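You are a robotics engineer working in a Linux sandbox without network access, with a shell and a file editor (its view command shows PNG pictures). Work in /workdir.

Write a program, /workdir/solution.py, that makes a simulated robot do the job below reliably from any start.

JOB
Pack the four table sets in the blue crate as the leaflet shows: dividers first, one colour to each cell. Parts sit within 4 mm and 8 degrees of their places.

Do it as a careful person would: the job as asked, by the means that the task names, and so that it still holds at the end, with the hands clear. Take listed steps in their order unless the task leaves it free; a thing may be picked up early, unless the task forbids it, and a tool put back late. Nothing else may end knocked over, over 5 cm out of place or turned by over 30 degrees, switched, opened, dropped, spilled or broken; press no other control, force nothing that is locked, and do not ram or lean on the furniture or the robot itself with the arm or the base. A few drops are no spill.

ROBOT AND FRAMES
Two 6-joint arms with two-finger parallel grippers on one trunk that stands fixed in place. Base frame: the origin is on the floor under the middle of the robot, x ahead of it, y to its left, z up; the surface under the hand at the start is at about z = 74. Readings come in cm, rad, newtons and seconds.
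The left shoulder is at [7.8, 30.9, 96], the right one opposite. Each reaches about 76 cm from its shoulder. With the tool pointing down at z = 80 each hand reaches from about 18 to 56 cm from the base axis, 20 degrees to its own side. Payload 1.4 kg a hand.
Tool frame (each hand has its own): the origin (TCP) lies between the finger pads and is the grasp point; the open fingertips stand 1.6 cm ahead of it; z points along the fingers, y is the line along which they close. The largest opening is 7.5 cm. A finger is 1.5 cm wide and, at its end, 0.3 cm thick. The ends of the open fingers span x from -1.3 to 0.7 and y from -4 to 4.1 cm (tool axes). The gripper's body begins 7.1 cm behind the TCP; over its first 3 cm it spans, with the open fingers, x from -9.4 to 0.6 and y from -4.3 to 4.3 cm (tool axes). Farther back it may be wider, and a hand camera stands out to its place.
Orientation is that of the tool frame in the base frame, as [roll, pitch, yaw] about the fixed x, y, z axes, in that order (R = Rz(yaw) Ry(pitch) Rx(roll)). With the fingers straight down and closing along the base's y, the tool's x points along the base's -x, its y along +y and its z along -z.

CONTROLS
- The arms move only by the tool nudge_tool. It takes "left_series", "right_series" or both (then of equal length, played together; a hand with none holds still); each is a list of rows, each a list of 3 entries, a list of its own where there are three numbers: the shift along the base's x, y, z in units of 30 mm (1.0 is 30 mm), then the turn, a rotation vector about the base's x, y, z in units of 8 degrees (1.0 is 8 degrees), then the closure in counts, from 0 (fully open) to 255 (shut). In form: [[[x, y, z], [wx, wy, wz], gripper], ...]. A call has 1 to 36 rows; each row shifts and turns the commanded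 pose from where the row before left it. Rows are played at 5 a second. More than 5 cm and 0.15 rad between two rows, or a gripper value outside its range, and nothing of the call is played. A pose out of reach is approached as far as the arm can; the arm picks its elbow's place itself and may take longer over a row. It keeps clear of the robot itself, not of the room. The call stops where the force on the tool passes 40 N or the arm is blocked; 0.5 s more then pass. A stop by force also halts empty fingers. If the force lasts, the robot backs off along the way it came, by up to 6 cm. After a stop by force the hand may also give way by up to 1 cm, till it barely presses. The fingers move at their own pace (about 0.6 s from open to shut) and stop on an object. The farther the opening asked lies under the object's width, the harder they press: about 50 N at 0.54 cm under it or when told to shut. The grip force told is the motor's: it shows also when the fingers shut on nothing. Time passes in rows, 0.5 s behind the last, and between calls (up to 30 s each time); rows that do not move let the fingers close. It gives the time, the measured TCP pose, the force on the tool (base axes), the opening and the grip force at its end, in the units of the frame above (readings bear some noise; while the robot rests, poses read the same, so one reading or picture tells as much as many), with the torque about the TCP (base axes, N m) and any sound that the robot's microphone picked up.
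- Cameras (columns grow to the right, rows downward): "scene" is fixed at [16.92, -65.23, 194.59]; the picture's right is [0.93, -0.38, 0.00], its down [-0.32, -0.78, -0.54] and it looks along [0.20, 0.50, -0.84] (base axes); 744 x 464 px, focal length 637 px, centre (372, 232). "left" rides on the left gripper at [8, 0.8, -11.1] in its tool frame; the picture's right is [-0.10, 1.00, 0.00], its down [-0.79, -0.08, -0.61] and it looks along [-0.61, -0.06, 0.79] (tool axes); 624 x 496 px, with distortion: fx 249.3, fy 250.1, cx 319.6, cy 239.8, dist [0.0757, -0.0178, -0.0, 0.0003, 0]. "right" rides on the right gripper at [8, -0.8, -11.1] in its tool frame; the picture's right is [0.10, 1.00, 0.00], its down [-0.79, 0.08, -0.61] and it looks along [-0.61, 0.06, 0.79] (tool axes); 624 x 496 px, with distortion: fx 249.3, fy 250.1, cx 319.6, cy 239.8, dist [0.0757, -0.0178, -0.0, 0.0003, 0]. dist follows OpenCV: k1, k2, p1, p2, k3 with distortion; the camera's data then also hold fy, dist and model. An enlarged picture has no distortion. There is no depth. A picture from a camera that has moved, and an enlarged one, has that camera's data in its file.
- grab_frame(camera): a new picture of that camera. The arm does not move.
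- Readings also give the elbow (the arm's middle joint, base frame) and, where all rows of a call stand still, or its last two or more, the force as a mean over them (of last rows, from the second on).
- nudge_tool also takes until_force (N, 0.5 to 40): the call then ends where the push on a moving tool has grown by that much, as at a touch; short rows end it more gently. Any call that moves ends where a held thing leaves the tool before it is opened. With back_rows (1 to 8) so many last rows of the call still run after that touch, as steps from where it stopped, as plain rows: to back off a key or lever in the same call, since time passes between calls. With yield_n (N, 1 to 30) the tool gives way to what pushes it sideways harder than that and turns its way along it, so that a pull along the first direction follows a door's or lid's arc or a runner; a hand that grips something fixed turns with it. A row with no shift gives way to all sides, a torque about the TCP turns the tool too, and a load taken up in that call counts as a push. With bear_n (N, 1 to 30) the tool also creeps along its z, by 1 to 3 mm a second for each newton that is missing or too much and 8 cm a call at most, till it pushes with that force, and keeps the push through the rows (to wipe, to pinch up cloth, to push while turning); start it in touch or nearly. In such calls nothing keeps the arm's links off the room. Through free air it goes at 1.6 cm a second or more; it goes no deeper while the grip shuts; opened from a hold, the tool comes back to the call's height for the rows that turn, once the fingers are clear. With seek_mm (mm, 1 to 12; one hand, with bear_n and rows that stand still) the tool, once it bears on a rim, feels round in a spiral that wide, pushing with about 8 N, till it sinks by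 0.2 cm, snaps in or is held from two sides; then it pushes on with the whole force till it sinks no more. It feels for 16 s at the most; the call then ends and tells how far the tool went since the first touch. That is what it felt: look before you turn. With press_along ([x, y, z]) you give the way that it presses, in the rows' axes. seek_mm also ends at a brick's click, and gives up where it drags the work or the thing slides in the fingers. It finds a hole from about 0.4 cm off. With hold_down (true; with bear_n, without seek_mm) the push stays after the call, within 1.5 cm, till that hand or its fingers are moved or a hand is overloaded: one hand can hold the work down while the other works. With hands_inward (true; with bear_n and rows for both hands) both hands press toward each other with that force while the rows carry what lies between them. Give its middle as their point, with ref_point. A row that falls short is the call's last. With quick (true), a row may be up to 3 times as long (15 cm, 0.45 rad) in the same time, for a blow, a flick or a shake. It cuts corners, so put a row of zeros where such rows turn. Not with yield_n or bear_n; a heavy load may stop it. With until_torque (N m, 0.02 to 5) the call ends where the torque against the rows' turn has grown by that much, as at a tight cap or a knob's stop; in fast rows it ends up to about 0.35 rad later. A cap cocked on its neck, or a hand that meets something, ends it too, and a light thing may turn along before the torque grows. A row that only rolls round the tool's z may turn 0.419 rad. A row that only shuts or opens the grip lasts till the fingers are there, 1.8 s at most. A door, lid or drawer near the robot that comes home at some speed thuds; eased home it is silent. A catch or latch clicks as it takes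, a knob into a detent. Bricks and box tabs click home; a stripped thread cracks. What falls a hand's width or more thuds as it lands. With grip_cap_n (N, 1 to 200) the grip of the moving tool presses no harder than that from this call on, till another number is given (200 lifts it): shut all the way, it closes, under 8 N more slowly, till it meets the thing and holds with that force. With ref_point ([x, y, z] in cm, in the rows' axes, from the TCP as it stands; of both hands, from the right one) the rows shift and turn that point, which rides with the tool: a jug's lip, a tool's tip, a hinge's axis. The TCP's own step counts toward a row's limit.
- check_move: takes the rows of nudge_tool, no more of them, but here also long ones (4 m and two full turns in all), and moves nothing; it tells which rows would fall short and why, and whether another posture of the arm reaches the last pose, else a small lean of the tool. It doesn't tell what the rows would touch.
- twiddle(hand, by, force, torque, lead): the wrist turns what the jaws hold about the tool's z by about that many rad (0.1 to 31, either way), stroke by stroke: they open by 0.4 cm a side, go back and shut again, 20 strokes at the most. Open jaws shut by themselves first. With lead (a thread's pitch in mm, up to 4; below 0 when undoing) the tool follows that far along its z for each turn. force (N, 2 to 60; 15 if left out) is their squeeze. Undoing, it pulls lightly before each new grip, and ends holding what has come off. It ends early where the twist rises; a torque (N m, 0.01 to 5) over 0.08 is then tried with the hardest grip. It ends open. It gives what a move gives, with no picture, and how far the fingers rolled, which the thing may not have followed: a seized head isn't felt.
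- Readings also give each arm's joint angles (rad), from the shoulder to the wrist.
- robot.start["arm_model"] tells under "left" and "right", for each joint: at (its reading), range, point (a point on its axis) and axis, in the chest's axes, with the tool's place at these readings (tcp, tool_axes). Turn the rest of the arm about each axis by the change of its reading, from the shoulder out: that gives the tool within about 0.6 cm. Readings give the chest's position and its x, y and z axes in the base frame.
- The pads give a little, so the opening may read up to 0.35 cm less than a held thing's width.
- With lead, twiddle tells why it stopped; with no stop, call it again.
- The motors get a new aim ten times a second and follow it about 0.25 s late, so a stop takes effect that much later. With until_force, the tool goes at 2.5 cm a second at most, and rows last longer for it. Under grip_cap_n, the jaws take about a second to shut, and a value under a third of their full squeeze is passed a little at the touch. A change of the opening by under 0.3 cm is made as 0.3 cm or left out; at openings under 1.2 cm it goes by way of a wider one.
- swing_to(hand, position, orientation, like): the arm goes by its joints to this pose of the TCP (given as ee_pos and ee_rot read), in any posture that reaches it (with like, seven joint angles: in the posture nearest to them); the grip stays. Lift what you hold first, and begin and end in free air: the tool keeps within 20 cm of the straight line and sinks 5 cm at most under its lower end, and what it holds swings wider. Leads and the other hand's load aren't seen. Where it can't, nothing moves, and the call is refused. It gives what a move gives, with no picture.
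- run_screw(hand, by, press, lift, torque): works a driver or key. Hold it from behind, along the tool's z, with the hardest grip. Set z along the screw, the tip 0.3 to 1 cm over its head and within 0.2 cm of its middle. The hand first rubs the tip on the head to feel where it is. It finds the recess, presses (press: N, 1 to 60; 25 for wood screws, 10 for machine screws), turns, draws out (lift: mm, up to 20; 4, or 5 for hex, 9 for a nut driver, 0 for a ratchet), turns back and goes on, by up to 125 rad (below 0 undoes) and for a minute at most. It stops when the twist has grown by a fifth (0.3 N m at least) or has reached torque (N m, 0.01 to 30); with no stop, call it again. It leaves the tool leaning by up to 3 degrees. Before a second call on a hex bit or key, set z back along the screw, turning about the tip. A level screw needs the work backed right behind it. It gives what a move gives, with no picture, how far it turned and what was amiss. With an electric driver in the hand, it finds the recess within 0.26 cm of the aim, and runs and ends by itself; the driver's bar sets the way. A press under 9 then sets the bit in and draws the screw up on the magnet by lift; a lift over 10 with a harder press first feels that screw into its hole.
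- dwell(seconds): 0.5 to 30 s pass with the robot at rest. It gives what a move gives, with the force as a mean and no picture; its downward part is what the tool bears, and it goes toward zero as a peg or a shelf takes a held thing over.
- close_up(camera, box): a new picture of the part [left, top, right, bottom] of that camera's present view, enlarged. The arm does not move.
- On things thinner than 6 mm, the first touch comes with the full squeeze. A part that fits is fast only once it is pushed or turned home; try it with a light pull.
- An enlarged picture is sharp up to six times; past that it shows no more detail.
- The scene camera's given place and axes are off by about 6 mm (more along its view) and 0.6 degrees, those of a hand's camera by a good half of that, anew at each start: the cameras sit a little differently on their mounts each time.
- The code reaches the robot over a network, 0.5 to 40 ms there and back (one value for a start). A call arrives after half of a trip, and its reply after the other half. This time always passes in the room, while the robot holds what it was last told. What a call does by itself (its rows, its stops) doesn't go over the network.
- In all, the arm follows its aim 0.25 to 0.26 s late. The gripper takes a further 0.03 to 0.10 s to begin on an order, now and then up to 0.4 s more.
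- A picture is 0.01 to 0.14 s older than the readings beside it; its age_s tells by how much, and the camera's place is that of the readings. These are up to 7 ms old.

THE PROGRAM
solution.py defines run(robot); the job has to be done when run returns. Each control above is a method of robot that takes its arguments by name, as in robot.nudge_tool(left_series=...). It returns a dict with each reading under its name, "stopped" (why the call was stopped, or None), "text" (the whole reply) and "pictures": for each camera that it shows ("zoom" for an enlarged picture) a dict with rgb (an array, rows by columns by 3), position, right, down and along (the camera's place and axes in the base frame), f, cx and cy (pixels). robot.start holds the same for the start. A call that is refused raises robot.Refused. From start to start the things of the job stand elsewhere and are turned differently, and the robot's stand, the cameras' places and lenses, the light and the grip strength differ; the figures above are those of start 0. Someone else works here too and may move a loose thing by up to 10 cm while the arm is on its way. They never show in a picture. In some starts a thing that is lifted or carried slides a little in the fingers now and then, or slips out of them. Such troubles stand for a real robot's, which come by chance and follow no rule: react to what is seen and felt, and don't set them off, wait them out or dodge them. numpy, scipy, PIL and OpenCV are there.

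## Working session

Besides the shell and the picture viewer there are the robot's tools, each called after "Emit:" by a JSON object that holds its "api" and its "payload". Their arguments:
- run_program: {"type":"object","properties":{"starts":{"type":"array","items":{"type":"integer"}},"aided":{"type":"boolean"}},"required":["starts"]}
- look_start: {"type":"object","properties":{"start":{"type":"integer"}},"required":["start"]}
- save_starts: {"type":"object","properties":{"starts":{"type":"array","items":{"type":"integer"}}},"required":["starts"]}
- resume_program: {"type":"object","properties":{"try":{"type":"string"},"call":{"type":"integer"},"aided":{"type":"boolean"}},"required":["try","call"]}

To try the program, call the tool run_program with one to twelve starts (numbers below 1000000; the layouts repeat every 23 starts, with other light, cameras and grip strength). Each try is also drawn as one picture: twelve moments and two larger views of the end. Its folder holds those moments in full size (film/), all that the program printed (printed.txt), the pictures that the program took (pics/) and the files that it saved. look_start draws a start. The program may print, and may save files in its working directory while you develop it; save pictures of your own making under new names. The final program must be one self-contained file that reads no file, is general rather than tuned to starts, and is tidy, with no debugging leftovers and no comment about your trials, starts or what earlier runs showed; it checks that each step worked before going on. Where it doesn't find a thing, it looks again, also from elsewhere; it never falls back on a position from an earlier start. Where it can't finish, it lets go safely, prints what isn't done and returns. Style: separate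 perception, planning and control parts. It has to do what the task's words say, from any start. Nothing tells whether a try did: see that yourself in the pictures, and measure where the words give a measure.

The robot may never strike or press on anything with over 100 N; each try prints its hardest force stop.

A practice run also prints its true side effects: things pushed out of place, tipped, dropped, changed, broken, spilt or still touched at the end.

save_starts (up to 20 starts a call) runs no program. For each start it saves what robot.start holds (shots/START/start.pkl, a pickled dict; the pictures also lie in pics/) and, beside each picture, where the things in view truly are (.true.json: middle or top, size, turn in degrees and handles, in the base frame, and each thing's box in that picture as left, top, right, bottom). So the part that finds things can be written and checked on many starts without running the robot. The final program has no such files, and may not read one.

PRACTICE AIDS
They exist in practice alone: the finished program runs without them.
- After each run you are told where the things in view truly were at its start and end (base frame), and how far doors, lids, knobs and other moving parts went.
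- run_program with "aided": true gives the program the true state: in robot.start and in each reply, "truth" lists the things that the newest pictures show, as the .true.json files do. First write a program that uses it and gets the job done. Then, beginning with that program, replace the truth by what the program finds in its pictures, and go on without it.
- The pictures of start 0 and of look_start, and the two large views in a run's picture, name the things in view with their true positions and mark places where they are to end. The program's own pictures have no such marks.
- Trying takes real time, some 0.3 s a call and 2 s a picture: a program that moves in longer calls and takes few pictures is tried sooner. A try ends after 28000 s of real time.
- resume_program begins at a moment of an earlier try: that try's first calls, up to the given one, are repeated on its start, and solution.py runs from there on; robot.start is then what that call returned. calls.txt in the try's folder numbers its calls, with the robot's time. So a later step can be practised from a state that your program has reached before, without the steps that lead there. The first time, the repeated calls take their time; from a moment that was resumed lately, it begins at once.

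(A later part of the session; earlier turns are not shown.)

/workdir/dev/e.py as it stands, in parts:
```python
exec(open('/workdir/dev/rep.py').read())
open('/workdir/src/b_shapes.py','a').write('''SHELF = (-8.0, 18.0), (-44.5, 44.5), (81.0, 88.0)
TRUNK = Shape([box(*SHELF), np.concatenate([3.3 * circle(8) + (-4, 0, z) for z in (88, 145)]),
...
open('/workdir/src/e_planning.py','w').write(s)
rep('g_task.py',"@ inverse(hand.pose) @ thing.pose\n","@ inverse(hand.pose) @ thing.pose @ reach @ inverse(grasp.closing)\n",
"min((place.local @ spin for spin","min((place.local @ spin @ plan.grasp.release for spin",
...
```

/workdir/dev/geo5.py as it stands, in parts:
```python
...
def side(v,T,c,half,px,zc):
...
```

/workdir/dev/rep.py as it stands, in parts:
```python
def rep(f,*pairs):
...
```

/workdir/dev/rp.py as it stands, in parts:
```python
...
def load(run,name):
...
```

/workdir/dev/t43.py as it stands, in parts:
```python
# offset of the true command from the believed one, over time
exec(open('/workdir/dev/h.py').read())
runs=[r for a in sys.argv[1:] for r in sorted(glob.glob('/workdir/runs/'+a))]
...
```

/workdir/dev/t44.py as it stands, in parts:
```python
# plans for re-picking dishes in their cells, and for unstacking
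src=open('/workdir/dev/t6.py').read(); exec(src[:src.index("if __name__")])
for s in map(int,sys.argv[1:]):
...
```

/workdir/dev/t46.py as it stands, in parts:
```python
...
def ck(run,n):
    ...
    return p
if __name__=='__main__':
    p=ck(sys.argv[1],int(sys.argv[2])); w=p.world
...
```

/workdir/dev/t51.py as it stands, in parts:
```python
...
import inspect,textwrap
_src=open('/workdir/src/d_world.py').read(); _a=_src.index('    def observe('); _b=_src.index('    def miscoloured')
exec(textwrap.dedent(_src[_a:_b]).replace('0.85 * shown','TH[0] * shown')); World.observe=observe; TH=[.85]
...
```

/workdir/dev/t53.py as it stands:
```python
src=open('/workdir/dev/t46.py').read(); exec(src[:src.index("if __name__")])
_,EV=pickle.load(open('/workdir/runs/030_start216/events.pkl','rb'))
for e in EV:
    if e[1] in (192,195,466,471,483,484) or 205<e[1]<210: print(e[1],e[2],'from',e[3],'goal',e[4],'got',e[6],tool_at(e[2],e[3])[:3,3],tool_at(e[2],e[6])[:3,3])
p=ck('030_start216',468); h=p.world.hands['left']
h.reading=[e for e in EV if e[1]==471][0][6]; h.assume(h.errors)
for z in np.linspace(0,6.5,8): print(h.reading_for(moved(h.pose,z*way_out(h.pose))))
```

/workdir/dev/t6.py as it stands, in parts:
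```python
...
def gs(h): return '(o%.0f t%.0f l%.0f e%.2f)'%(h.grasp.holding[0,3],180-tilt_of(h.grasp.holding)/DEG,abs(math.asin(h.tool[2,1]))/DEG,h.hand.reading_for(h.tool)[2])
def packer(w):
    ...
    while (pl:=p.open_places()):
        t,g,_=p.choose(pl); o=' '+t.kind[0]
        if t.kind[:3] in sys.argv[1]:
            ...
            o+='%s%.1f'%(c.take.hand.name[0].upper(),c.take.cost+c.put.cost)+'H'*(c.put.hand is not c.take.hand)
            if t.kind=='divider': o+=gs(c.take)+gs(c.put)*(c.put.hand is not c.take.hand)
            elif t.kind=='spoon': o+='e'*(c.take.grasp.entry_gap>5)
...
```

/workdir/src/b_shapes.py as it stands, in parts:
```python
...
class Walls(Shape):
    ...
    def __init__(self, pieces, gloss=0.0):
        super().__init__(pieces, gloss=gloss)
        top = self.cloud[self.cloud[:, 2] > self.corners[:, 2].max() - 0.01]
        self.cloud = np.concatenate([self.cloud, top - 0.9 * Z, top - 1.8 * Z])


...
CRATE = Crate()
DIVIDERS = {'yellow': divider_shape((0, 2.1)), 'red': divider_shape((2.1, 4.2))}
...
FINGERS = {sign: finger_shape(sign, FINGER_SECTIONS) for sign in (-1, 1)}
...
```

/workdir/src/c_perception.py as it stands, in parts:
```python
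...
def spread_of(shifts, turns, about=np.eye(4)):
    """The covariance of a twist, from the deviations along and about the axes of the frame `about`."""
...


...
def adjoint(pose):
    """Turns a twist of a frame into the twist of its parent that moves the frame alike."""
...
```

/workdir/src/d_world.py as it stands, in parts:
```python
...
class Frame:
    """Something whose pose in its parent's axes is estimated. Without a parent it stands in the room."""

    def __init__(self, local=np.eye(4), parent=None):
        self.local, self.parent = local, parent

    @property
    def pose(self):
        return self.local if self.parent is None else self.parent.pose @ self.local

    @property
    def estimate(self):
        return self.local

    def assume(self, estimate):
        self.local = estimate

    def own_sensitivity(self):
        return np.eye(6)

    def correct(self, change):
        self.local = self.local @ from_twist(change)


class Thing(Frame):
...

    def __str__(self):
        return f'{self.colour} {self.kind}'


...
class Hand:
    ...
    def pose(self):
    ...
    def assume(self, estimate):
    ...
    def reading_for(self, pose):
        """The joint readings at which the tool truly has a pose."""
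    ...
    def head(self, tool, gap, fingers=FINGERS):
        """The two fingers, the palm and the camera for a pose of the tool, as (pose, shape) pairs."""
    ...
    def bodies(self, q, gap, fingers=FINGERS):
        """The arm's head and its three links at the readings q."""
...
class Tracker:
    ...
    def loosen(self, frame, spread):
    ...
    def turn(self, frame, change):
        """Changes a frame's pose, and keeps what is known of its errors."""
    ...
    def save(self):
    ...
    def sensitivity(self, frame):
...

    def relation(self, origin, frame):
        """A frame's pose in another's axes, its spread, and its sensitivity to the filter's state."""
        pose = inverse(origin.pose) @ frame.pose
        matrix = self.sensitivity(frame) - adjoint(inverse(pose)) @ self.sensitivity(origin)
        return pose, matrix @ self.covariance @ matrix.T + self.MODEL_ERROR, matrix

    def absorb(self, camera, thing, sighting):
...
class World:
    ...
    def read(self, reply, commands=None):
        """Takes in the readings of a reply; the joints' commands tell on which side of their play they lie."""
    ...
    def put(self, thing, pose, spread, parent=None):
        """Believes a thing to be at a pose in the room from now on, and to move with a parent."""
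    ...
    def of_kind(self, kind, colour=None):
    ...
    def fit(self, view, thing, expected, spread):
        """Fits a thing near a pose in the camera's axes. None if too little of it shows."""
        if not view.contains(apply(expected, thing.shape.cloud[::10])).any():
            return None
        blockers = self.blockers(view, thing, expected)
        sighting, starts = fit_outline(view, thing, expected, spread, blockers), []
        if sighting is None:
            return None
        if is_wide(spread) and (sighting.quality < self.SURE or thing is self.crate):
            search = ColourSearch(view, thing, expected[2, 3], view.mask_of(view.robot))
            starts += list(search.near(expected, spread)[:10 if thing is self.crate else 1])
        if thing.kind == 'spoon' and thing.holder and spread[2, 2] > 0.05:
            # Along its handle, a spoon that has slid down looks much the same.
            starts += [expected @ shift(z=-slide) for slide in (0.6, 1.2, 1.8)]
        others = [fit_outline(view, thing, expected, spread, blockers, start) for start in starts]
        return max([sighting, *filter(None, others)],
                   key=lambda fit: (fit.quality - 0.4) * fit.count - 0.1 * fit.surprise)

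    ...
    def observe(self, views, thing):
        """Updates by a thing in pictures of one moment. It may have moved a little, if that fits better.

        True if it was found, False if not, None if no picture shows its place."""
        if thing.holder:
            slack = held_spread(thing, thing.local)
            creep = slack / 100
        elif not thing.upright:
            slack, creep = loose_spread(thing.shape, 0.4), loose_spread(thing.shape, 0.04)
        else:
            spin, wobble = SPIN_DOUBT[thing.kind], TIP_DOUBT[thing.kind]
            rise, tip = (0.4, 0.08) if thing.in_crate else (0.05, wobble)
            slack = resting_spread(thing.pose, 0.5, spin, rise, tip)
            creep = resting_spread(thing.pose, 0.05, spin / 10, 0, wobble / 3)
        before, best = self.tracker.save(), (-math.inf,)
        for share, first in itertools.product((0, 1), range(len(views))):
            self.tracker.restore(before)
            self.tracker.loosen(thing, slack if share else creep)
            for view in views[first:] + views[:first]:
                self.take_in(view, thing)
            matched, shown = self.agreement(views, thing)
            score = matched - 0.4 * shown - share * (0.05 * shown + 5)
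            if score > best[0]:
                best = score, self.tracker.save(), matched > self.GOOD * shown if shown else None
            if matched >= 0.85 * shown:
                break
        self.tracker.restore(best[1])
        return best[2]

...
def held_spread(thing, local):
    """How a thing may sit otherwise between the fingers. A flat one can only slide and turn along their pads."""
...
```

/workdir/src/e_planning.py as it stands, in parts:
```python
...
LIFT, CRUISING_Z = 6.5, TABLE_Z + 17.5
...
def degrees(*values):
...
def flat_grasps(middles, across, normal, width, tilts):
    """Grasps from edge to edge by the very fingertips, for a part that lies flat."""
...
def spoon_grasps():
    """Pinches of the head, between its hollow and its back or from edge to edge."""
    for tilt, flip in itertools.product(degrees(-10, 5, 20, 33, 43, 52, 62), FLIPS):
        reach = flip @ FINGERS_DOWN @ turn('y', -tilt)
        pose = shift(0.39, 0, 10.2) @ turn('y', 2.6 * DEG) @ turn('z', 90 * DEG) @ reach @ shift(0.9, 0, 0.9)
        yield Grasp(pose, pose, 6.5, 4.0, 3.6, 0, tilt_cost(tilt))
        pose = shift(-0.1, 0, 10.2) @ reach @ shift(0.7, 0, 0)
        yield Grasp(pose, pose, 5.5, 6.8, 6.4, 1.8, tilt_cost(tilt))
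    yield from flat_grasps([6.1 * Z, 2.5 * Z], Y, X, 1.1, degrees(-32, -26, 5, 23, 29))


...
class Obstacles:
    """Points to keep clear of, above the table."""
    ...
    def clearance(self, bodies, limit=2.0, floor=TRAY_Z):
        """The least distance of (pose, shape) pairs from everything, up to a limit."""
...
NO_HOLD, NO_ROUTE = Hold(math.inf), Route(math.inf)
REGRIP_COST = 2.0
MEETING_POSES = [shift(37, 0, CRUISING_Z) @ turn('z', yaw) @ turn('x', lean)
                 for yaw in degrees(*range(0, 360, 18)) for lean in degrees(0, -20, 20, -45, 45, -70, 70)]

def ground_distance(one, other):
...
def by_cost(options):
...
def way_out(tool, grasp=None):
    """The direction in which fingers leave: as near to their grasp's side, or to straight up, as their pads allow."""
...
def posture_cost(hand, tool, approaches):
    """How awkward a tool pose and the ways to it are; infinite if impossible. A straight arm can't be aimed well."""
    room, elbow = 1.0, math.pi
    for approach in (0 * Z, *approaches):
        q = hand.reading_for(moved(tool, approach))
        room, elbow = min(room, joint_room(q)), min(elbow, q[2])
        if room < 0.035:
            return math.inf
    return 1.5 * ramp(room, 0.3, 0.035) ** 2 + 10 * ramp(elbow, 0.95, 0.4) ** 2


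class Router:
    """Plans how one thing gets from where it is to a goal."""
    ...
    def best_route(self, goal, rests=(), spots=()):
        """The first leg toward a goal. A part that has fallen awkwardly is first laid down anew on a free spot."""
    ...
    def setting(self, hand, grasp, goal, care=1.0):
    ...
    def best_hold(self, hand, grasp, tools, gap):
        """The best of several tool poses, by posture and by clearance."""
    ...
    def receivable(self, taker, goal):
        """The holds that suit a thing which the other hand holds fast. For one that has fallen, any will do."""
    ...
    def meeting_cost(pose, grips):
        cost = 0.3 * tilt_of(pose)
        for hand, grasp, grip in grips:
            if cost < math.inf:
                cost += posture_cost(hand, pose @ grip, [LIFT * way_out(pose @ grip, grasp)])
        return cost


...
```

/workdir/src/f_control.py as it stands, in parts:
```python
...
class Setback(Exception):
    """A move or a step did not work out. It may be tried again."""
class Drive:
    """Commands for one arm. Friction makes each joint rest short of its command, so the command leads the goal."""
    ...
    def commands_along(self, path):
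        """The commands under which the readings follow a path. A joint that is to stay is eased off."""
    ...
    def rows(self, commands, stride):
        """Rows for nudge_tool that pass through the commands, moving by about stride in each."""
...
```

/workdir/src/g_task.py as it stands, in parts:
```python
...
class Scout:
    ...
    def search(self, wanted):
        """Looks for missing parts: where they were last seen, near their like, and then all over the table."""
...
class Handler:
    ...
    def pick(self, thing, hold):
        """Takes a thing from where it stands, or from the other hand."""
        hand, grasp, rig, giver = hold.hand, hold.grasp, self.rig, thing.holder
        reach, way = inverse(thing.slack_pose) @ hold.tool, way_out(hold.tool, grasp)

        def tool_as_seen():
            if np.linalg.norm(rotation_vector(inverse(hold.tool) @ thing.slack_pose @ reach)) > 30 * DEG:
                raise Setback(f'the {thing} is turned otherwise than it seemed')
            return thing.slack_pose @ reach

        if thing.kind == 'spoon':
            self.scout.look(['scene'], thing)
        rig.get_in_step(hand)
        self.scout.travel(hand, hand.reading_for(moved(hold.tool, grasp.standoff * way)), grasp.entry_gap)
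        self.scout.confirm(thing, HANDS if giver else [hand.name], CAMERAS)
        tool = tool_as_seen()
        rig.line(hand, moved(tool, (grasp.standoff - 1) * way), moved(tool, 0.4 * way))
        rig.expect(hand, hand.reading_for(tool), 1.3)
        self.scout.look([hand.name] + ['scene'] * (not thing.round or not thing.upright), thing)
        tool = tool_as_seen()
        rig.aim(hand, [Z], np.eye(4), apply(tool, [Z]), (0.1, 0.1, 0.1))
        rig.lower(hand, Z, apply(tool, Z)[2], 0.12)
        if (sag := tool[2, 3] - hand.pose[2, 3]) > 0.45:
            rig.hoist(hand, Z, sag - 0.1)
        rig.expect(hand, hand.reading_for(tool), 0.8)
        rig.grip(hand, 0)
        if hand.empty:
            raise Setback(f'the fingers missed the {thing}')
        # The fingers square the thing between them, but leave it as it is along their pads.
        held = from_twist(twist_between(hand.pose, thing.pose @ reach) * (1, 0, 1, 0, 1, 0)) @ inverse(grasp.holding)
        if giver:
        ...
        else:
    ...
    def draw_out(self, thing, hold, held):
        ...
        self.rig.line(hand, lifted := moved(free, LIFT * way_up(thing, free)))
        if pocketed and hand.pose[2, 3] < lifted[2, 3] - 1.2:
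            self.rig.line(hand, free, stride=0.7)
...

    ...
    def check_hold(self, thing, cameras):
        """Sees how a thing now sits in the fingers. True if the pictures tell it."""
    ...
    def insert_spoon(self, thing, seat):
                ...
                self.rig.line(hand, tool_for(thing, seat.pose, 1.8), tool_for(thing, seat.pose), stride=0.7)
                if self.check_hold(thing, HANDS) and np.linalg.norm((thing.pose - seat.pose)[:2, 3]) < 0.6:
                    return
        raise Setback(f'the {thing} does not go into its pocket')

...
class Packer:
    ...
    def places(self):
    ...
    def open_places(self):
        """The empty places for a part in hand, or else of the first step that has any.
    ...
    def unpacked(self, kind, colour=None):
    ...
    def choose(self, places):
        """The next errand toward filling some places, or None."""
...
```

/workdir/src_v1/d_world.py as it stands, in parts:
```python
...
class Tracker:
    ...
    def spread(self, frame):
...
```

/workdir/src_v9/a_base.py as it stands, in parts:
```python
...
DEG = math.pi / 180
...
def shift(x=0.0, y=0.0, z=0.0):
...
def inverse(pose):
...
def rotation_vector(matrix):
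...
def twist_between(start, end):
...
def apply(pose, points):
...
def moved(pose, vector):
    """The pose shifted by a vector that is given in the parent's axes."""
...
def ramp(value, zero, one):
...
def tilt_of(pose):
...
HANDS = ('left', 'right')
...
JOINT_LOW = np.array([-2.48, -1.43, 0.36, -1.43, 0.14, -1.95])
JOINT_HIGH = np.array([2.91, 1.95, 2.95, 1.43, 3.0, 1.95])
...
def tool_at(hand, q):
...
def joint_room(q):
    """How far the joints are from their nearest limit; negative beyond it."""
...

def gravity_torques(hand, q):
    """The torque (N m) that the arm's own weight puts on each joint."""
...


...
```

View /workdir/dev/a.png

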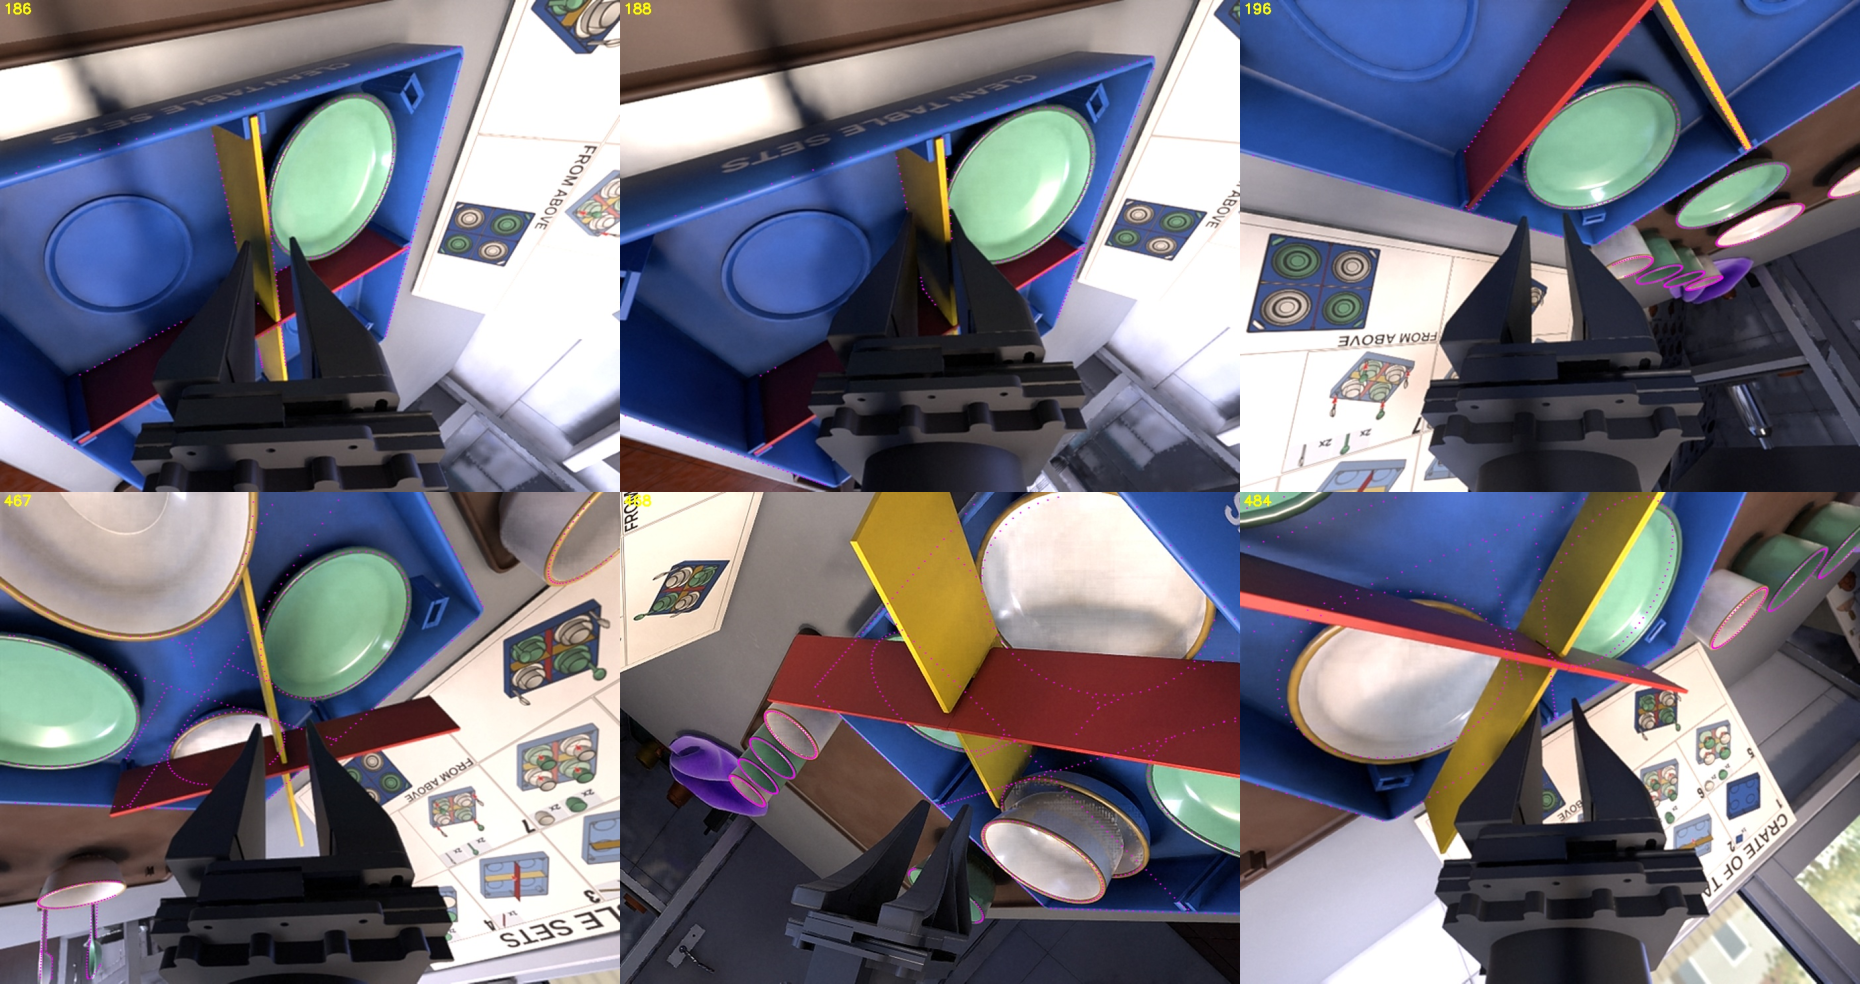

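```bash
cd /workdir && python3 - <<'E'
import glob,re,pickle,numpy as np
R=[]
for r in sorted(glob.glob('/workdir/runs/0[123]*')):
    try: _,EV=pickle.load(open(r+'/events.pkl','rb'))
    except Exception: continue
    F={}
    for l in open(r+'/log.txt'):
        m=re.search(r'^ *(\d+).* move .*F \[(.*?)\]',l)
        if m: F[int(m[1])]=np.linalg.norm([float(x) for x in m[2].split()])
    R+=[(e[6][2],F[e[1]],int(r.split('start')[1].split('_')[0])) for e in EV if e[0]=='follow' and e[1] in F]
R=np.array(R)
for a in np.arange(.4,1.1,.05):
    s=R[(R[:,0]>=a)&(R[:,0]<a+.05)]
    if len(s): print('%.2f'%a,len(s),np.percentile(s[:,1],[50,90,100]).round(),sorted(set((s[:,2]%23).astype(int).tolist())) if a<.66 else '')
E
grep -n "JOINT_LOW\|joint_room" src/*.py | cut -c1-150
```

```text
0.40 7 [ 8. 11. 12.] [12, 14, 22]
0.45 4 [11. 14. 15.] [10, 11, 12, 14]
0.50 7 [11. 13. 13.] [0, 10, 11, 16, 20]
0.55 11 [14. 17. 20.] [3, 6, 12, 14, 15, 16, 22]
0.60 30 [ 5. 14. 17.] [0, 3, 4, 12, 14, 16]
0.65 40 [ 6. 15. 16.] [4, 5, 7, 10, 11, 12, 14, 16, 22]
0.70 94 [ 9. 16. 16.] 
0.75 153 [ 8. 16. 21.] 
0.80 236 [ 8. 15. 17.] 
0.85 298 [ 7. 15. 17.] 
0.90 345 [ 5. 14. 19.] 
0.95 467 [ 5. 14. 21.] 
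1.00 546 [ 5. 13. 17.] 
1.05 747 [ 5. 13. 16.] 
src/a_base.py:104:JOINT_LOW = np.array([-2.48, -1.43, 0.36, -1.43, 0.14, -1.95])
src/a_base.py:150:def joint_room(q):
src/a_base.py:152:    return min((q - JOINT_LOW).min(), (JOINT_HIGH - q).min())
src/e_planning.py:207:        path = np.clip(start + shares[:, None] * (goal - start) + arch[:, None] * detour, JOINT_LOW, JOINT_HIGH)
src/e_planning.py:298:        room, elbow = min(room, joint_room(q)), min(elbow, q[2])
src/f_control.py:35:            commands.append(np.clip(reached + lead, JOINT_LOW, JOINT_HIGH))
src/f_control.py:96:        command = np.clip(hand.reading, JOINT_LOW, JOINT_HIGH)
```

```bash
cd /workdir && cat >> dev/t53.py <<'E'
for q0 in (h.reading,np.array([0.39,1.37,0.48,1.29,2.13,1.18])):
    h.reading=q0; h.assume(h.errors); print(h.pose[:3,3],way_out(h.pose))
    path=[h.reading_for(moved(h.pose,z*way_out(h.pose))) for z in np.linspace(0,6.5,18)[1:]]
    d=Drive(h); C=d.commands_along(np.array(path))
    for c in C[::4]: print(c,tool_at('left',c)[:3,3])
    print(len(d.rows(C,1.5)))
E
python3 dev/t53.py | tail -14; grep -E "^ *(197|200|203|206|474|477|480) .*TEXT" runs/030_start216/log.txt | cut -c170-420; grep -E "^(19[5-9]|20[0-7]) " runs/030_start216/calls.txt | tr '\n' ';'
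```

```text
[51.27 10.7  82.79] [-0.02 -0.57  0.82]
[0.61 1.07 0.92 1.06 2.26 0.54] [50.52  9.64 82.17]
[0.62 1.09 0.83 1.14 2.26 0.56] [50.46  8.76 83.4 ]
[0.64 1.13 0.71 1.24 2.26 0.57] [50.38  7.89 84.64]
[0.65 1.19 0.55 1.35 2.27 0.59] [50.42  7.2  85.99]
[0.67 1.33 0.36 1.43 2.27 0.61] [50.38  6.31 83.49]
10
[55.65 15.85 76.48] [ 0.21 -0.23  0.95]
[0.39 1.42 0.42 1.33 2.13 1.18] [55.35 15.53 75.96]
[0.4  1.43 0.36 1.43 2.13 1.19] [54.04 15.6  76.71]
[0.4  1.4  0.36 1.43 2.13 1.2 ] [54.45 15.22 77.97]
[0.41 1.38 0.36 1.43 2.13 1.2 ] [54.83 14.86 79.22]
[0.41 1.35 0.36 1.43 2.13 1.21] [55.16 14.52 80.45]
12
ured one ['stops so far: 1, the hardest at 40 N', 'stopped in row 15 (left hand): the force on the tool passed its limit at 40 N (the readings are from after the stop); the commanded pose is now the measured one']
red one ['stops so far: 2, the hardest at 40 N', 'stopped in row 6 (left hand): the force on the tool passed its limit at 40 N (the readings are from after the stop); the commanded pose is now the measured one']
red one ['stops so far: 3, the hardest at 40 N', 'stopped in row 4 (left hand): the force on the tool passed its limit at 40 N (the readings are from after the stop); the commanded pose is now the measured one']
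red one ['stops so far: 4, the hardest at 40 N', 'stopped in row 5 (left hand): the force on the tool passed its limit at 40 N (the readings are from after the stop); the commanded pose is now the measured one']
ured one ['stops so far: 5, the hardest at 40 N', 'stopped in row 16 (left hand): the force on the tool passed its limit at 40 N (the readings are from after the stop); the commanded pose is now the measured one']
red one ['stops so far: 6, the hardest at 40 N', 'stopped in row 8 (left hand): the force on the tool passed its limit at 40 N (the readings are from after the stop); the commanded pose is now the measured one']
red one ['stops so far: 7, the hardest at 40 N', 'stopped in row 6 (left hand): the force on the tool passed its limit at 40 N (the readings are from after the stop); the commanded pose is now the measured one']
195 301.1 s nudge_tool;196 301.2 s close_up;197 304.6 s nudge_tool;198 306.1 s dwell;199 306.9 s swing_to;200 308.5 s nudge_tool;201 310.0 s dwell;202 310.7 s swing_to;203 311.9 s nudge_tool;204 313.4 s dwell;205 314.1 s swing_to;206 315.5 s nudge_tool;207 319.0 s nudge_tool;
```

```bash
cd /workdir && cp -r src src_v10 && cat > dev/e1.py <<'E'
exec(open('/workdir/dev/rep.py').read())
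rep('a_base.py','JOINT_LOW = np.array([-2.48, -1.43, 0.36,','JOINT_LOW = np.array([-2.48, -1.43, 0.45,',
'''def gravity_torques(''','''def within_limits(q):
    """The nearest joint angles that an arm can take. An overstretched one draws its wrist in without dropping it."""
    fold = np.maximum(JOINT_LOW[2] - q[..., 2:3], 0)
    return np.clip(q + fold * (0, -0.5, 1, -0.5, 0, 0), JOINT_LOW, JOINT_HIGH)


def gravity_torques(''')
rep('b_shapes.py','''np.concatenate([self.cloud, top - 0.9 * Z, top - 1.8 * Z])''','''np.concatenate([self.cloud] + [top[row % 2::2] - 0.3 * row * Z for row in range(1, 9)])''')
rep('d_world.py','''    def __str__(self):
        return f'{self.colour} {self.kind}'
''','''    @property
    def foreshortened(self):
        """A held spoon points away from the hand's camera, which can hardly tell how far down it hangs."""
        return self.kind == 'spoon' and bool(self.holder)

    def model_error(self, eye):
        """How far a sighting from some place may be off."""
        depth = np.append(0.015 * self.foreshortened * (self.shape.middle - eye), 0 * Z)
        return Tracker.MODEL_ERROR + np.outer(depth, depth)

    def __str__(self):
        return f'{self.colour} {self.kind}'
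''',
'''    def relation(self, origin, frame):
        """A frame's pose in another's axes, its spread, and its sensitivity to the filter's state."""
        pose = inverse(origin.pose) @ frame.pose
        matrix = self.sensitivity(frame) - adjoint(inverse(pose)) @ self.sensitivity(origin)
        return pose, matrix @ self.covariance @ matrix.T + self.MODEL_ERROR, matrix
''','''    def relation(self, camera, thing):
        """A thing's pose in a camera's axes, its spread, and its sensitivity to the filter's state."""
        pose = inverse(camera.pose) @ thing.pose
        matrix = self.sensitivity(thing) - adjoint(inverse(pose)) @ self.sensitivity(camera)
        return pose, matrix @ self.covariance @ matrix.T + thing.model_error(inverse(pose)[:3, 3]), matrix
''',
'''        if thing.kind == 'spoon' and thing.holder and spread[2, 2] > 0.05:
            # Along its handle, a spoon that has slid down looks much the same.
''','''        if thing.foreshortened and spread[2, 2] > 0.05:
''',
'''        before, best = self.tracker.save(), (-math.inf,)
        for share, first in''','''        before, best = self.tracker.save(), (-math.inf,)
        needed = 0.64 if thing.kind == 'spoon' and thing.in_crate else self.GOOD
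        for share, first in''',
'''matched > self.GOOD * shown if shown else None
            if matched >= 0.85 * shown:''','''matched > needed * shown if shown else None
            if matched >= (0.96 if thing.foreshortened else 0.85) * shown:''')
rep('e_planning.py','np.clip(start + shares[:, None] * (goal - start) + arch[:, None] * detour, JOINT_LOW, JOINT_HIGH)','within_limits(start + shares[:, None] * (goal - start) + arch[:, None] * detour)',
'''    yield from flat_grasps([6.1 * Z, 2.5 * Z], Y, X, 1.1, degrees(-32, -26, 5, 23, 29))
''','''    for grasp in flat_grasps([6.1 * Z, 5.0 * Z, 2.5 * Z], Y, X, 1.1, degrees(-32, -26, 5, 23, 29)):
        x, _, z = apply(grasp.closing, FINGERS[1].cloud).T
        if (abs(x[z > 8.8]) > 0.4).all():
            yield grasp
''',
'''    """Pinches of the head, between its hollow and its back or from edge to edge."""''','''    """Pinches of the head, between its hollow and its back or from edge to edge, and of the handle clear of it."""''',
'''    """How awkward a tool pose and the ways to it are; infinite if impossible. A straight arm can't be aimed well."""
    room, elbow = 1.0, math.pi
    for approach in (0 * Z, *approaches):
        q = hand.reading_for(moved(tool, approach))
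        room, elbow = min(room, joint_room(q)), min(elbow, q[2])
        if room < 0.035:
            return math.inf
    return 1.5 * ramp(room, 0.3, 0.035) ** 2 + 10 * ramp(elbow, 0.95, 0.4) ** 2
''','''    """How awkward a tool pose and the ways to it are; infinite if impossible.

    A straight arm can't be aimed well. At the far end of a way, a joint may just meet its limit."""
    room, elbow = 1.0, math.pi
    for approach in (0 * Z, *approaches):
        q = hand.reading_for(moved(tool, approach))
        if joint_room(q) < 0.035 - 0.01 * np.linalg.norm(approach):
            return math.inf
        room, elbow = min(room, joint_room(q)), min(elbow, q[2])
    return 1.5 * ramp(room, 0.3, 0.035) ** 2 + 6 * ramp(room, 0.035, -0.03) + 10 * ramp(elbow, 0.95, 0.4) ** 2
''')
rep('f_control.py','np.clip(reached + lead, JOINT_LOW, JOINT_HIGH)','within_limits(reached + lead)','np.clip(hand.reading, JOINT_LOW, JOINT_HIGH)','within_limits(hand.reading)')
rep('g_task.py','''        reach, way = inverse(thing.slack_pose) @ hold.tool, way_out(hold.tool, grasp)

        def tool_as_seen():
            if np.linalg.norm(rotation_vector(inverse(hold.tool) @ thing.slack_pose @ reach)) > 30 * DEG:
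                raise Setback(f'the {thing} is turned otherwise than it seemed')
            return thing.slack_pose @ reach
''','''        reach, way = inverse(thing.slack_pose) @ hold.tool, way_out(hold.tool, grasp)

        def tool_as_seen():
            seen = thing.slack_pose @ reach
            distance, angle = np.linalg.norm(twist_between(hold.tool, seen).reshape(2, 3), axis=1)
            if angle > 30 * DEG or (distance + 6 * angle > 1.2 and not giver and NO_HOLD
                                    is Router(self.world, thing).best_hold(hand, grasp, [seen], grasp.entry_gap)):
                raise Setback(f'the {thing} stands otherwise than it seemed')
            return seen
''',
'''        if hand.empty:
            raise Setback(f'the fingers missed the {thing}')''','''        if hand.empty or hand.gap > grasp.entry_gap - 0.7:
            raise Setback(f'the fingers have not closed on the {thing}')''',
'''        if pocketed and hand.pose[2, 3] < lifted[2, 3] - 1.2:''','''        if hand.pose[2, 3] < lifted[2, 3] - (1.2 if pocketed else 2.0):''',
'''                if self.check_hold(thing, HANDS) and np.linalg.norm((thing.pose - seat.pose)[:2, 3]) < 0.6:
                    return
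''','''                seen = self.check_hold(thing, HANDS)
                if seen and ground_distance(thing, seat) < 0.6 and (thing.pose - seat.pose)[2, 3] < 1.2:
                    return
            self.world.tracker.loosen(thing, held_spread(thing, thing.local) / 4)
''')
E
python3 dev/e1.py; sh dev/build.sh; cat > dev/t54.py <<'E'
exec(open('/workdir/dev/h.py').read())
print(len(CRATE.cloud),len(DIVIDERS['red'].cloud))
for g in flat_grasps([6.1 * Z, 5.0 * Z, 2.5 * Z], Y, X, 1.1, degrees(-32, -26, 5, 23, 29)):
    x,_,z=apply(g.closing,FINGERS[1].cloud).T
    if g.side[0]>0: print(g.closing[:3,3],g.closing[:3,2],g.closing[:3,0],abs(x[z>8.8]).min(initial=9).round(2))
import matplotlib; matplotlib.use('Agg'); import matplotlib.pyplot as P
f,a=P.subplots(3,1,figsize=(18,9))
c=CRATE.cloud; c1=c[c[:,1]>12.5]; a[0].plot(c1[:,0],c1[:,2],'.'); c1=c[c[:,0]>12.5]; a[1].plot(c1[:,1],c1[:,2],'.'); c=DIVIDERS['red'].cloud; a[2].plot(c[:,0],c[:,2],'.'); P.savefig('/workdir/dev/a.png',dpi=60)
E
python3 dev/t54.py
```

```text
2793 solution.py
3844 386
[0.77 0.   5.31] [-0.85  0.    0.53] [0.53 0.   0.85] 9.0
[0.85 0.   5.44] [-0.9   0.    0.44] [0.44 0.   0.9 ] 9.0
[0.99 0.   6.23] [-1.    0.   -0.09] [-0.09  0.    1.  ] 9.0
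[0.88 0.   6.69] [-0.92  0.   -0.39] [-0.39  0.    0.92] 4.69
[0.81 0.   6.83] [-0.87  0.   -0.48] [-0.48  0.    0.87] 3.45
[0.77 0.   6.89] [-0.85 -0.   -0.53] [ 0.53 -0.   -0.85] 0.04
[0.85 0.   6.76] [-0.9  -0.   -0.44] [ 0.44 -0.   -0.9 ] 0.24
[ 0.99 -0.    5.97] [-1.    0.    0.09] [-0.09 -0.   -1.  ] 2.45
[ 0.88 -0.    5.51] [-0.92  0.    0.39] [-0.39 -0.   -0.92] 5.91
[ 0.81 -0.    5.37] [-0.87  0.    0.48] [-0.48 -0.   -0.87] 7.33
[0.77 0.   4.21] [-0.85  0.    0.53] [0.53 0.   0.85] 9.0
[0.85 0.   4.34] [-0.9   0.    0.44] [0.44 0.   0.9 ] 9.0
[0.99 0.   5.13] [-1.    0.   -0.09] [-0.09  0.    1.  ] 9.0
[0.88 0.   5.59] [-0.92  0.   -0.39] [-0.39  0.    0.92] 9.0
[0.81 0.   5.73] [-0.87  0.   -0.48] [-0.48  0.    0.87] 5.47
[0.77 0.   5.79] [-0.85 -0.   -0.53] [ 0.53 -0.   -0.85] 0.12
[0.85 0.   5.66] [-0.9  -0.   -0.44] [ 0.44 -0.   -0.9 ] 0.62
[ 0.99 -0.    4.87] [-1.    0.    0.09] [-0.09 -0.   -1.  ] 3.85
[ 0.88 -0.    4.41] [-0.92  0.    0.39] [-0.39 -0.   -0.92] 7.36
[ 0.81 -0.    4.27] [-0.87  0.    0.48] [-0.48 -0.   -0.87] 8.87
[0.77 0.   1.71] [-0.85  0.    0.53] [0.53 0.   0.85] 9.0
[0.85 0.   1.84] [-0.9   0.    0.44] [0.44 0.   0.9 ] 9.0
[0.99 0.   2.63] [-1.    0.   -0.09] [-0.09  0.    1.  ] 9.0
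[0.88 0.   3.09] [-0.92  0.   -0.39] [-0.39  0.    0.92] 9.0
[0.81 0.   3.23] [-0.87  0.   -0.48] [-0.48  0.    0.87] 9.0
[0.77 0.   3.29] [-0.85 -0.   -0.53] [ 0.53 -0.   -0.85] 0.12
[0.85 0.   3.16] [-0.9  -0.   -0.44] [ 0.44 -0.   -0.9 ] 1.31
[ 0.99 -0.    2.37] [-1.    0.    0.09] [-0.09 -0.   -1.  ] 5.99
[ 0.88 -0.    1.91] [-0.92  0.    0.39] [-0.39 -0.   -0.92] 9.0
[ 0.81 -0.    1.77] [-0.87  0.    0.48] [-0.48 -0.   -0.87] 9.0Traceback (most recent call last):
  File "/workdir/dev/t54.py", line 6, in <module>
    import matplotlib; matplotlib.use('Agg'); import matplotlib.pyplot as P
    ^^^^^^^^^^^^^^^^^
ModuleNotFoundError: No module named 'matplotlib'
```

```bash
cd /workdir && cat > dev/t55.py <<'E'
# worst-case reach sweep
src=open('/workdir/dev/t6.py').read(); a=src.index("if __name__"); exec(src[:a])
_tw=truth_world
def truth_world(s):
    w=_tw(s); dx,e3=map(float,os.environ['PERT'].split(','))
    for t in w.things: t.local=moved(t.local,dx*X)
    for h in w.hands.values():
        e=h.errors.copy(); e[0,3]=e3; e[0,1]=-.015; e[0,2]=-.01
        q=h.reading; h.reading=h.MIDDLE; h.assume(h.errors); p0=h.pose; h.assume(e); h.parent.local=moved(h.parent.local,(p0-h.pose)[:3,3]); h.reading=q; h.assume(e)
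    return w
exec(src[a:].replace("o+=gs(c.take)+gs(c.put)*(c.put.hand is not c.take.hand)","pass").replace("t,g,_=p.choose(pl);","t,g,_=p.choose(pl) or (p.unpacked(pl[0].kind,pl[0].colour)[0],pl[0],0);"))
E
(PERT=1,-0.09 python3 dev/t55.py div,spo,cup 16 7 2 4 10 14 17 > dev/o1.txt 2>&1 &  PERT=-1,0.09 python3 dev/t55.py div,spo,cup 16 3 18 8 1 6 15 > dev/o2.txt 2>&1; wait); sed -E 's/t[0-9]+//g' dev/o1.txt dev/o2.txt; python3 dev/t44.py 9 13 7 16; cat > dev/t47.py <<'E'
src=open('/workdir/dev/t46.py').read(); exec(src[:src.index("if __name__")])
p=ck(sys.argv[1],int(sys.argv[2])); t0=time.time(); e=p.choose(p.open_places()); print(e.thing,e.route.cost,e.route.take.cost,e.route.put.cost,time.time()-t0)
E
python3 dev/t47.py 030_start223 44
```

```text
16 [55 27]  dXXXX dR17.6H cL3.4>L0.1 cL1.7>L1.1 cL2.8 cXXXX sL6.8e sR3.4e>L6.5e sR3.2e>L0.2 sXXXX 8s
7 [50 27]  dR17.2H dR23.1H cL3.4>L0.0 cL1.7>L0.3 cL2.8 cXXXX sR3.8e>L3.2 sL4.1e sR3.1e>L0.2 sL0.3>L7.4e 8s
2 [52  7]  dR14.1H dR21.0H cL3.9 cL3.0 cL2.2 cL1.8 sR1.4>R4.1 sR1.9e>L2.2 sR1.8e>L0.2 sR2.5 8s
4 [50 22]  dR20.9H dR28.3H cL6.9>L0.0 cL2.0>L0.0 cL3.3 cL2.8 sR1.9e>L2.2 sL0.3>L3.5e sR1.9e>L0.2 sR1.9e>L3.4e 8s
10 [50  7]  dR18.2H dXXXX cL3.7 cL3.0 cL2.2 cL1.8 sR2.4e>L2.2 sR1.3>R2.9 sR1.8e>L0.2 sR3.2 6s
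14 [50 12]  dR15.4H dR22.3H cL1.7>L0.0 cL3.1 cL2.9 cL1.7 sR2.4e>L2.2 sR1.8e>L0.2 sR4.8 sXXXX 7s
17 [50 17]  dR6.6H dR8.8H cL2.8 cL1.3 cL1.2 cL1.1 sL0.3>L4.0e sR1.8e>L2.2 sR1.8e>L0.2 sR1.8e>L5.6e 6s
16 [53 27]  dL6.5 dL11.5 cL2.2>L0.8 cL3.1 cL1.5 cL1.1 sR6.5e>L5.6e sL1.3>L3.2e sL5.4 sL3.7 31s
3 [38  7]  dR2.0 dR2.2 cL1.8 cL1.6 cL0.9 cL0.8 sR1.5>L4.5 sR5.4 sR0.7>L2.5 sR1.6 18s
18 [38 12]  dR2.4 dR3.0 cL2.4 cL0.9 cL0.8 cL0.7 sL6.6 sR5.7 sR1.9>L1.3 sR1.8 15s
8 [40 12]  dR2.5 dR2.7 cL2.0 cL1.7 cL0.9 cL0.6 sR2.4>L3.2 sR1.8>L1.6 sR4.8 sR1.7 13s
1 [44 27]  dL4.3 dL9.2 cL3.4 cL1.4 cL0.9 cL0.9 sL3.3>L0.2 sR1.4>L1.3 sL4.2 sR3.5 27s
6 [44  7]  dR1.8 dR3.1 cL1.8 cL1.8 cL0.9 cL0.7 sR1.5>R3.7 sR1.9e>L2.3 sR3.4 sR1.9 13s
15 [42 22]  dR3.6 dL11.3 cL2.0 cL1.2 cL0.8 cL0.7 sL5.6 sR2.9>L0.6 sR3.4 sR2.9 25s
9  l4.0+0.2(o1 t38 l7 e1.82) l4.0+0.2(o-1 t38 l7 e1.61) l2.9+0.2(o1 t38 l7 e1.75) l4.0+0.2(o-1 t38 l7 e2.14) | cups 0.6 0.6 0.6 0.6
13  l3.7+0.2(o1 t38 l7 e1.12) l4.0+0.2(o-1 t38 l7 e1.81) l2.9+0.2(o1 t38 l7 e1.93) l4.0+0.2(o-1 t38 l7 e2.38) | cups 0.6 0.6 0.6 0.6
7  l4.0+0.2(o1 t38 l7 e1.64) l4.0+0.2(o-1 t38 l7 e1.60) l2.9+0.2(o1 t38 l7 e1.73) l4.0+0.2(o-1 t38 l7 e2.25) | cups 0.6 0.6 0.6 0.6
16  l4.0+0.2(o1 t38 l7 e1.31) l4.0+0.2(o-1 t38 l7 e1.27) l2.9+0.2(o1 t38 l7 e1.42) l4.0+0.2(o-1 t38 l7 e2.03) | cups 1.0 1.0 0.6 0.6Traceback (most recent call last):
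  File "/workdir/dev/t47.py", line 2, in <module>
    p=ck(sys.argv[1],int(sys.argv[2])); t0=time.time(); e=p.choose(p.open_places()); print(e.thing,e.route.cost,e.route.take.cost,e.route.put.cost,time.time()-t0)
                                                                                           ^^^^^^^
AttributeError: 'NoneType' object has no attribute 'thing'
```

```bash
cd /workdir && cat > dev/t47.py <<'E'
src=open('/workdir/dev/t46.py').read(); exec(src[:src.index("if __name__")])
p=ck(sys.argv[1],int(sys.argv[2])); w=p.world
t=w.of_kind('divider','yellow')[0]; R=Router(w,t); goal=p.places[0]; L,Rr=w.hands['left'],w.hands['right']
gs=lambda x:'(%.1f o%.0f t%.0f)'%(x.cost,x.grasp.holding[0,3],180-tilt_of(x.grasp.holding)/DEG)
puts=R.receivable(L,goal); print(*map(gs,puts))
takes=by_cost(R.taking(Rr,g,t) for g in R.grasps); print(*map(gs,takes[:14]))
tk=next(x for x in takes if x.grasp.holding[0,3]<-9); holding=tk.grasp.holding
given=Obstacles(Rr.head(holding,tk.grasp.exit_gap))
for put,spin in itertools.product(puts,R.spins):
    taking=spin@put.grasp.holding; c=given.clearance(L.head(taking,put.grasp.entry_gap),4,-math.inf)
    if c<3.5: continue
    grips=(Rr,tk.grasp,holding),(L,put.grasp,taking)
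    P=by_cost((R.meeting_cost(pose,grips),pose) for pose in MEETING_POSES); print(gs(put),c,len(P))
    for k,pose in P[:5]:
        one,other=(h.bodies(h.reading_for(pose@g),2.) for h,_,g in grips); print('   ',k,Obstacles(one).clearance(other,4.),R.surroundings.clearance(one+other,4.))
print(R.best_route(goal).cost)
E
python3 dev/t47.py 030_start223 44
```

```text
(3.3 o2 t22) (4.1 o2 t35) (5.6 o-3 t8) (6.0 o2 t8) (6.7 o-6 t8) (8.6 o-3 t22) (9.3 o-8 t8)
(4.8 o-2 t45) (4.9 o-5 t45) (5.0 o-3 t45) (5.8 o-3 t35) (6.3 o-7 t45) (6.3 o-5 t45) (6.6 o-3 t35) (6.8 o-10 t45) (6.8 o-5 t35) (6.9 o-8 t35) (6.9 o-3 t45) (7.0 o-10 t35) (7.0 o2 t45) (7.0 o-5 t35)
(6.7 o-6 t8) 4.0 12
    0.10494957508526742 4.0 1.4168820223225822
    0.12503160335453756 4.0 1.3153070812163818
    0.15905132723114024 3.4157349289995267 1.2401227504017243
    0.23561944901923448 4.0 2.6865045074759593
    0.23561944901923448 4.0 2.1722908857083354
(9.3 o-8 t8) 4.0 12
    0.10471975511965974 4.0 1.5139535060178844
    0.12233852491713482 4.0 1.5531123079309452
    0.142325369061975 4.0 1.1792120236177652
    0.23561944901923448 4.0 2.693400255578016
    0.23561944901923448 4.0 2.6015924935925483
inf
```

```bash
cd /workdir && cat > dev/e1.py <<'E'
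exec(open('/workdir/dev/rep.py').read())
rep('e_planning.py','''MEETING_POSES = [shift(37, 0, CRUISING_Z) @ turn('z', yaw) @ turn('x', lean)
''','''MEETING_POSES = [shift(37, rise, CRUISING_Z + rise) @ turn('z', yaw) @ turn('x', lean) for rise in (0, 4)
''','''        cost = 0.3 * tilt_of(pose)
''','''        cost = 0.3 * tilt_of(pose) + 0.1 * (pose[2, 3] - CRUISING_Z)
''')
E
python3 dev/e1.py; python3 dev/t47.py 030_start223 44 | tail -1; cat > dev/t56.py <<'E'
src=open('/workdir/dev/t55.py').read(); exec(src[:src.rindex("exec(src[a:]")])
for s in map(int,sys.argv[1:]):
    w=truth_world(s); p=packer(w)
    while (pl:=p.open_places()):
        e=p.choose(pl)
        t,g,_=e or (p.unpacked(pl[0].kind,pl[0].colour)[0],pl[0],0)
        if not e:
            R=Router(w,t); print(s,t,t.pose[:3,3],g.pose[:3,3])
            for h in w.hands.values():
                for nm,f in (('take',lambda gr:R.taking(h,gr,t)),('put',lambda gr:R.setting(h,gr,g))):
                    print('   ',h.name,nm,*['(%.1f %s t%.0f)'%(x.cost,'e'*(x.grasp.entry_gap>5),180-tilt_of(x.grasp.holding)/DEG) for x in by_cost(map(f,R.grasps))[:6]])
        if t.parent is None: p.handler.vacated.append((t.kind,Frame(t.pose)))
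        w.put(t,g.pose,spread_of(.1,.01),w.crate)
E
(PERT=1,-0.09 python3 dev/t56.py 16 7 > dev/o1.txt 2>&1 &  PERT=1,-0.09 python3 dev/t56.py 10 14 > dev/o2.txt 2>&1; wait); cat dev/o1.txt dev/o2.txt
```

```text
15.546080182993313
16 yellow divider [61.3 -5.  74.4] [55.4 26.9 74.4]
Traceback (most recent call last):
  File "/workdir/dev/t56.py", line 11, in <module>
    print('   ',h.name,nm,*['(%.1f %s t%.0f)'%(x.cost,'e'*(x.grasp.entry_gap>5),180-tilt_of(x.grasp.holding)/DEG) for x in by_cost(map(f,R.grasps))[:6]])
                                                      ~~~^^~~~~~~~~~~~~~~~~~~~~
TypeError: can't multiply sequence by non-int of type 'numpy.bool'
10 red divider [ 67.1 -23.8  74.4] [50.5  7.  74.4]
    left take
Traceback (most recent call last):
  File "/workdir/dev/t56.py", line 11, in <module>
    print('   ',h.name,nm,*['(%.1f %s t%.0f)'%(x.cost,'e'*(x.grasp.entry_gap>5),180-tilt_of(x.grasp.holding)/DEG) for x in by_cost(map(f,R.grasps))[:6]])
                                                      ~~~^^~~~~~~~~~~~~~~~~~~~~
TypeError: can't multiply sequence by non-int of type 'numpy.bool'
```

```bash
cd /workdir && sed -i "s/'e'\*(x.grasp.entry_gap>5)/'e'*int(x.grasp.entry_gap>5)/" dev/t56.py; (PERT=1,-0.09 python3 dev/t56.py 16 7 > dev/o1.txt 2>&1 &  PERT=1,-0.09 python3 dev/t56.py 10 14 > dev/o2.txt 2>&1; wait); cat dev/o1.txt dev/o2.txt
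```

```text
16 yellow divider [61.3 -5.  74.4] [55.4 26.9 74.4]
    left take (12.3  t45) (12.8  t45) (13.9  t35) (14.6  t45) (15.1  t45) (15.2  t35)
    left put
    right take (9.2  t45) (10.3  t45) (10.4  t35) (10.5  t45) (11.6  t35) (11.7  t45)
    right put
16 white cup [63.5 68.5 74.4] [61.88 20.42 75.7 ]
    left take
    left put (0.9 e t35) (2.3 e t44) (5.5 e t50) (6.6 e t55) (12.3 e t44) (13.4 e t51)
    right take
    right put
16 green spoon [ 42.95 -17.69  74.4 ] [44.35 15.85 74.4 ]
    left take (0.0  t62) (1.9 e t62) (3.6  t64) (5.6  t52)
    left put (0.2  t20) (0.3 e t20) (0.6  t6) (0.7  t33) (0.7 e t33) (1.4  t43)
    right take (0.0  t52) (0.0  t62) (0.0  t43) (0.1  t33) (0.5  t20) (0.6  t10)
    right put (1.4 e t43) (2.2 e t52) (3.2 e t62) (13.6  t64)
7 white cup [63.5 68.5 74.4] [56.98 20.52 75.7 ]
    left take
    left put (0.3 e t24) (0.7 e t35) (2.1 e t44) (3.9 e t50) (6.4 e t55) (12.3 e t51)
    right take
    right put
10 red divider [ 67.1 -23.8  74.4] [50.5  7.  74.4]
    left take
    left put (0.5  t22) (0.5  t22) (0.5  t22) (0.5  t22) (0.5  t22) (0.5  t22)
    right take
    right put (1.7  t35) (1.7  t35) (1.7  t35) (1.7  t35) (1.7  t35) (1.7  t35)
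14 white spoon [ 49.85 -31.8   74.4 ] [61.55  0.95 74.4 ]
    left take
    left put (2.4 e t52) (4.7 e t62)
    right take (1.8 e t20) (1.8 e t33) (1.8 e t43) (1.8 e t52) (1.8 e t62) (3.6  t64)
    right put (3.2  t62) (6.8  t52)
```

```bash
cd /workdir && (PERT=0.3,-0.07 python3 dev/t56.py 16 7 2 5 11 > dev/o1.txt 2>&1 &  PERT=0.3,-0.07 python3 dev/t56.py 10 14 4 20 17 > dev/o2.txt 2>&1; wait); cat dev/o1.txt dev/o2.txt
```

```text
16 yellow divider [60.6 -5.  74.4] [54.7 26.9 74.4]
    left take (9.1  t45) (9.8  t45) (10.8  t35) (11.1  t45) (11.8  t45) (12.1  t35)
    left put
    right take (6.3  t45) (7.3  t45) (7.8  t35) (7.8  t45) (8.0  t45) (8.9  t35)
    right put
16 white cup [62.8 68.5 74.4] [61.17 20.42 75.7 ]
    left take
    left put (0.7 e t35) (2.3 e t44) (4.2 e t50) (6.4 e t55) (12.3 e t44) (12.4 e t51)
    right take
    right put
16 green spoon [ 53.33 -17.68  74.4 ] [65.75 37.95 74.4 ]
    left take
    left put (2.7 e t52) (4.7 e t62)
    right take (1.8 e t33) (1.8 e t43) (1.8 e t52) (1.8 e t62) (1.8 e t20) (3.6  t64)
    right put
7 white cup [62.8 68.5 74.4] [56.27 20.52 75.7 ]
    left take
    left put (0.1 e t24) (0.7 e t35) (2.1 e t44) (3.9 e t50) (6.3 e t55) (12.3 e t51)
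    right take
    right put (19.4 e t65)
11 white cup [62.8 68.5 74.4] [56.27 20.52 75.7 ]
    left take
    left put (0.1 e t24) (0.7 e t35) (2.1 e t44) (3.9 e t50) (6.3 e t55) (12.3 e t51)
    right take
    right put (19.4 e t65)
14 white spoon [ 49.15 -31.8   74.4 ] [60.85  0.95 74.4 ]
    left take
    left put (2.2 e t52) (4.7 e t62)
    right take (1.8 e t20) (1.8 e t33) (1.8 e t43) (1.8 e t52) (1.8 e t62) (3.6  t64)
    right put (3.1  t52) (3.2  t62)
```

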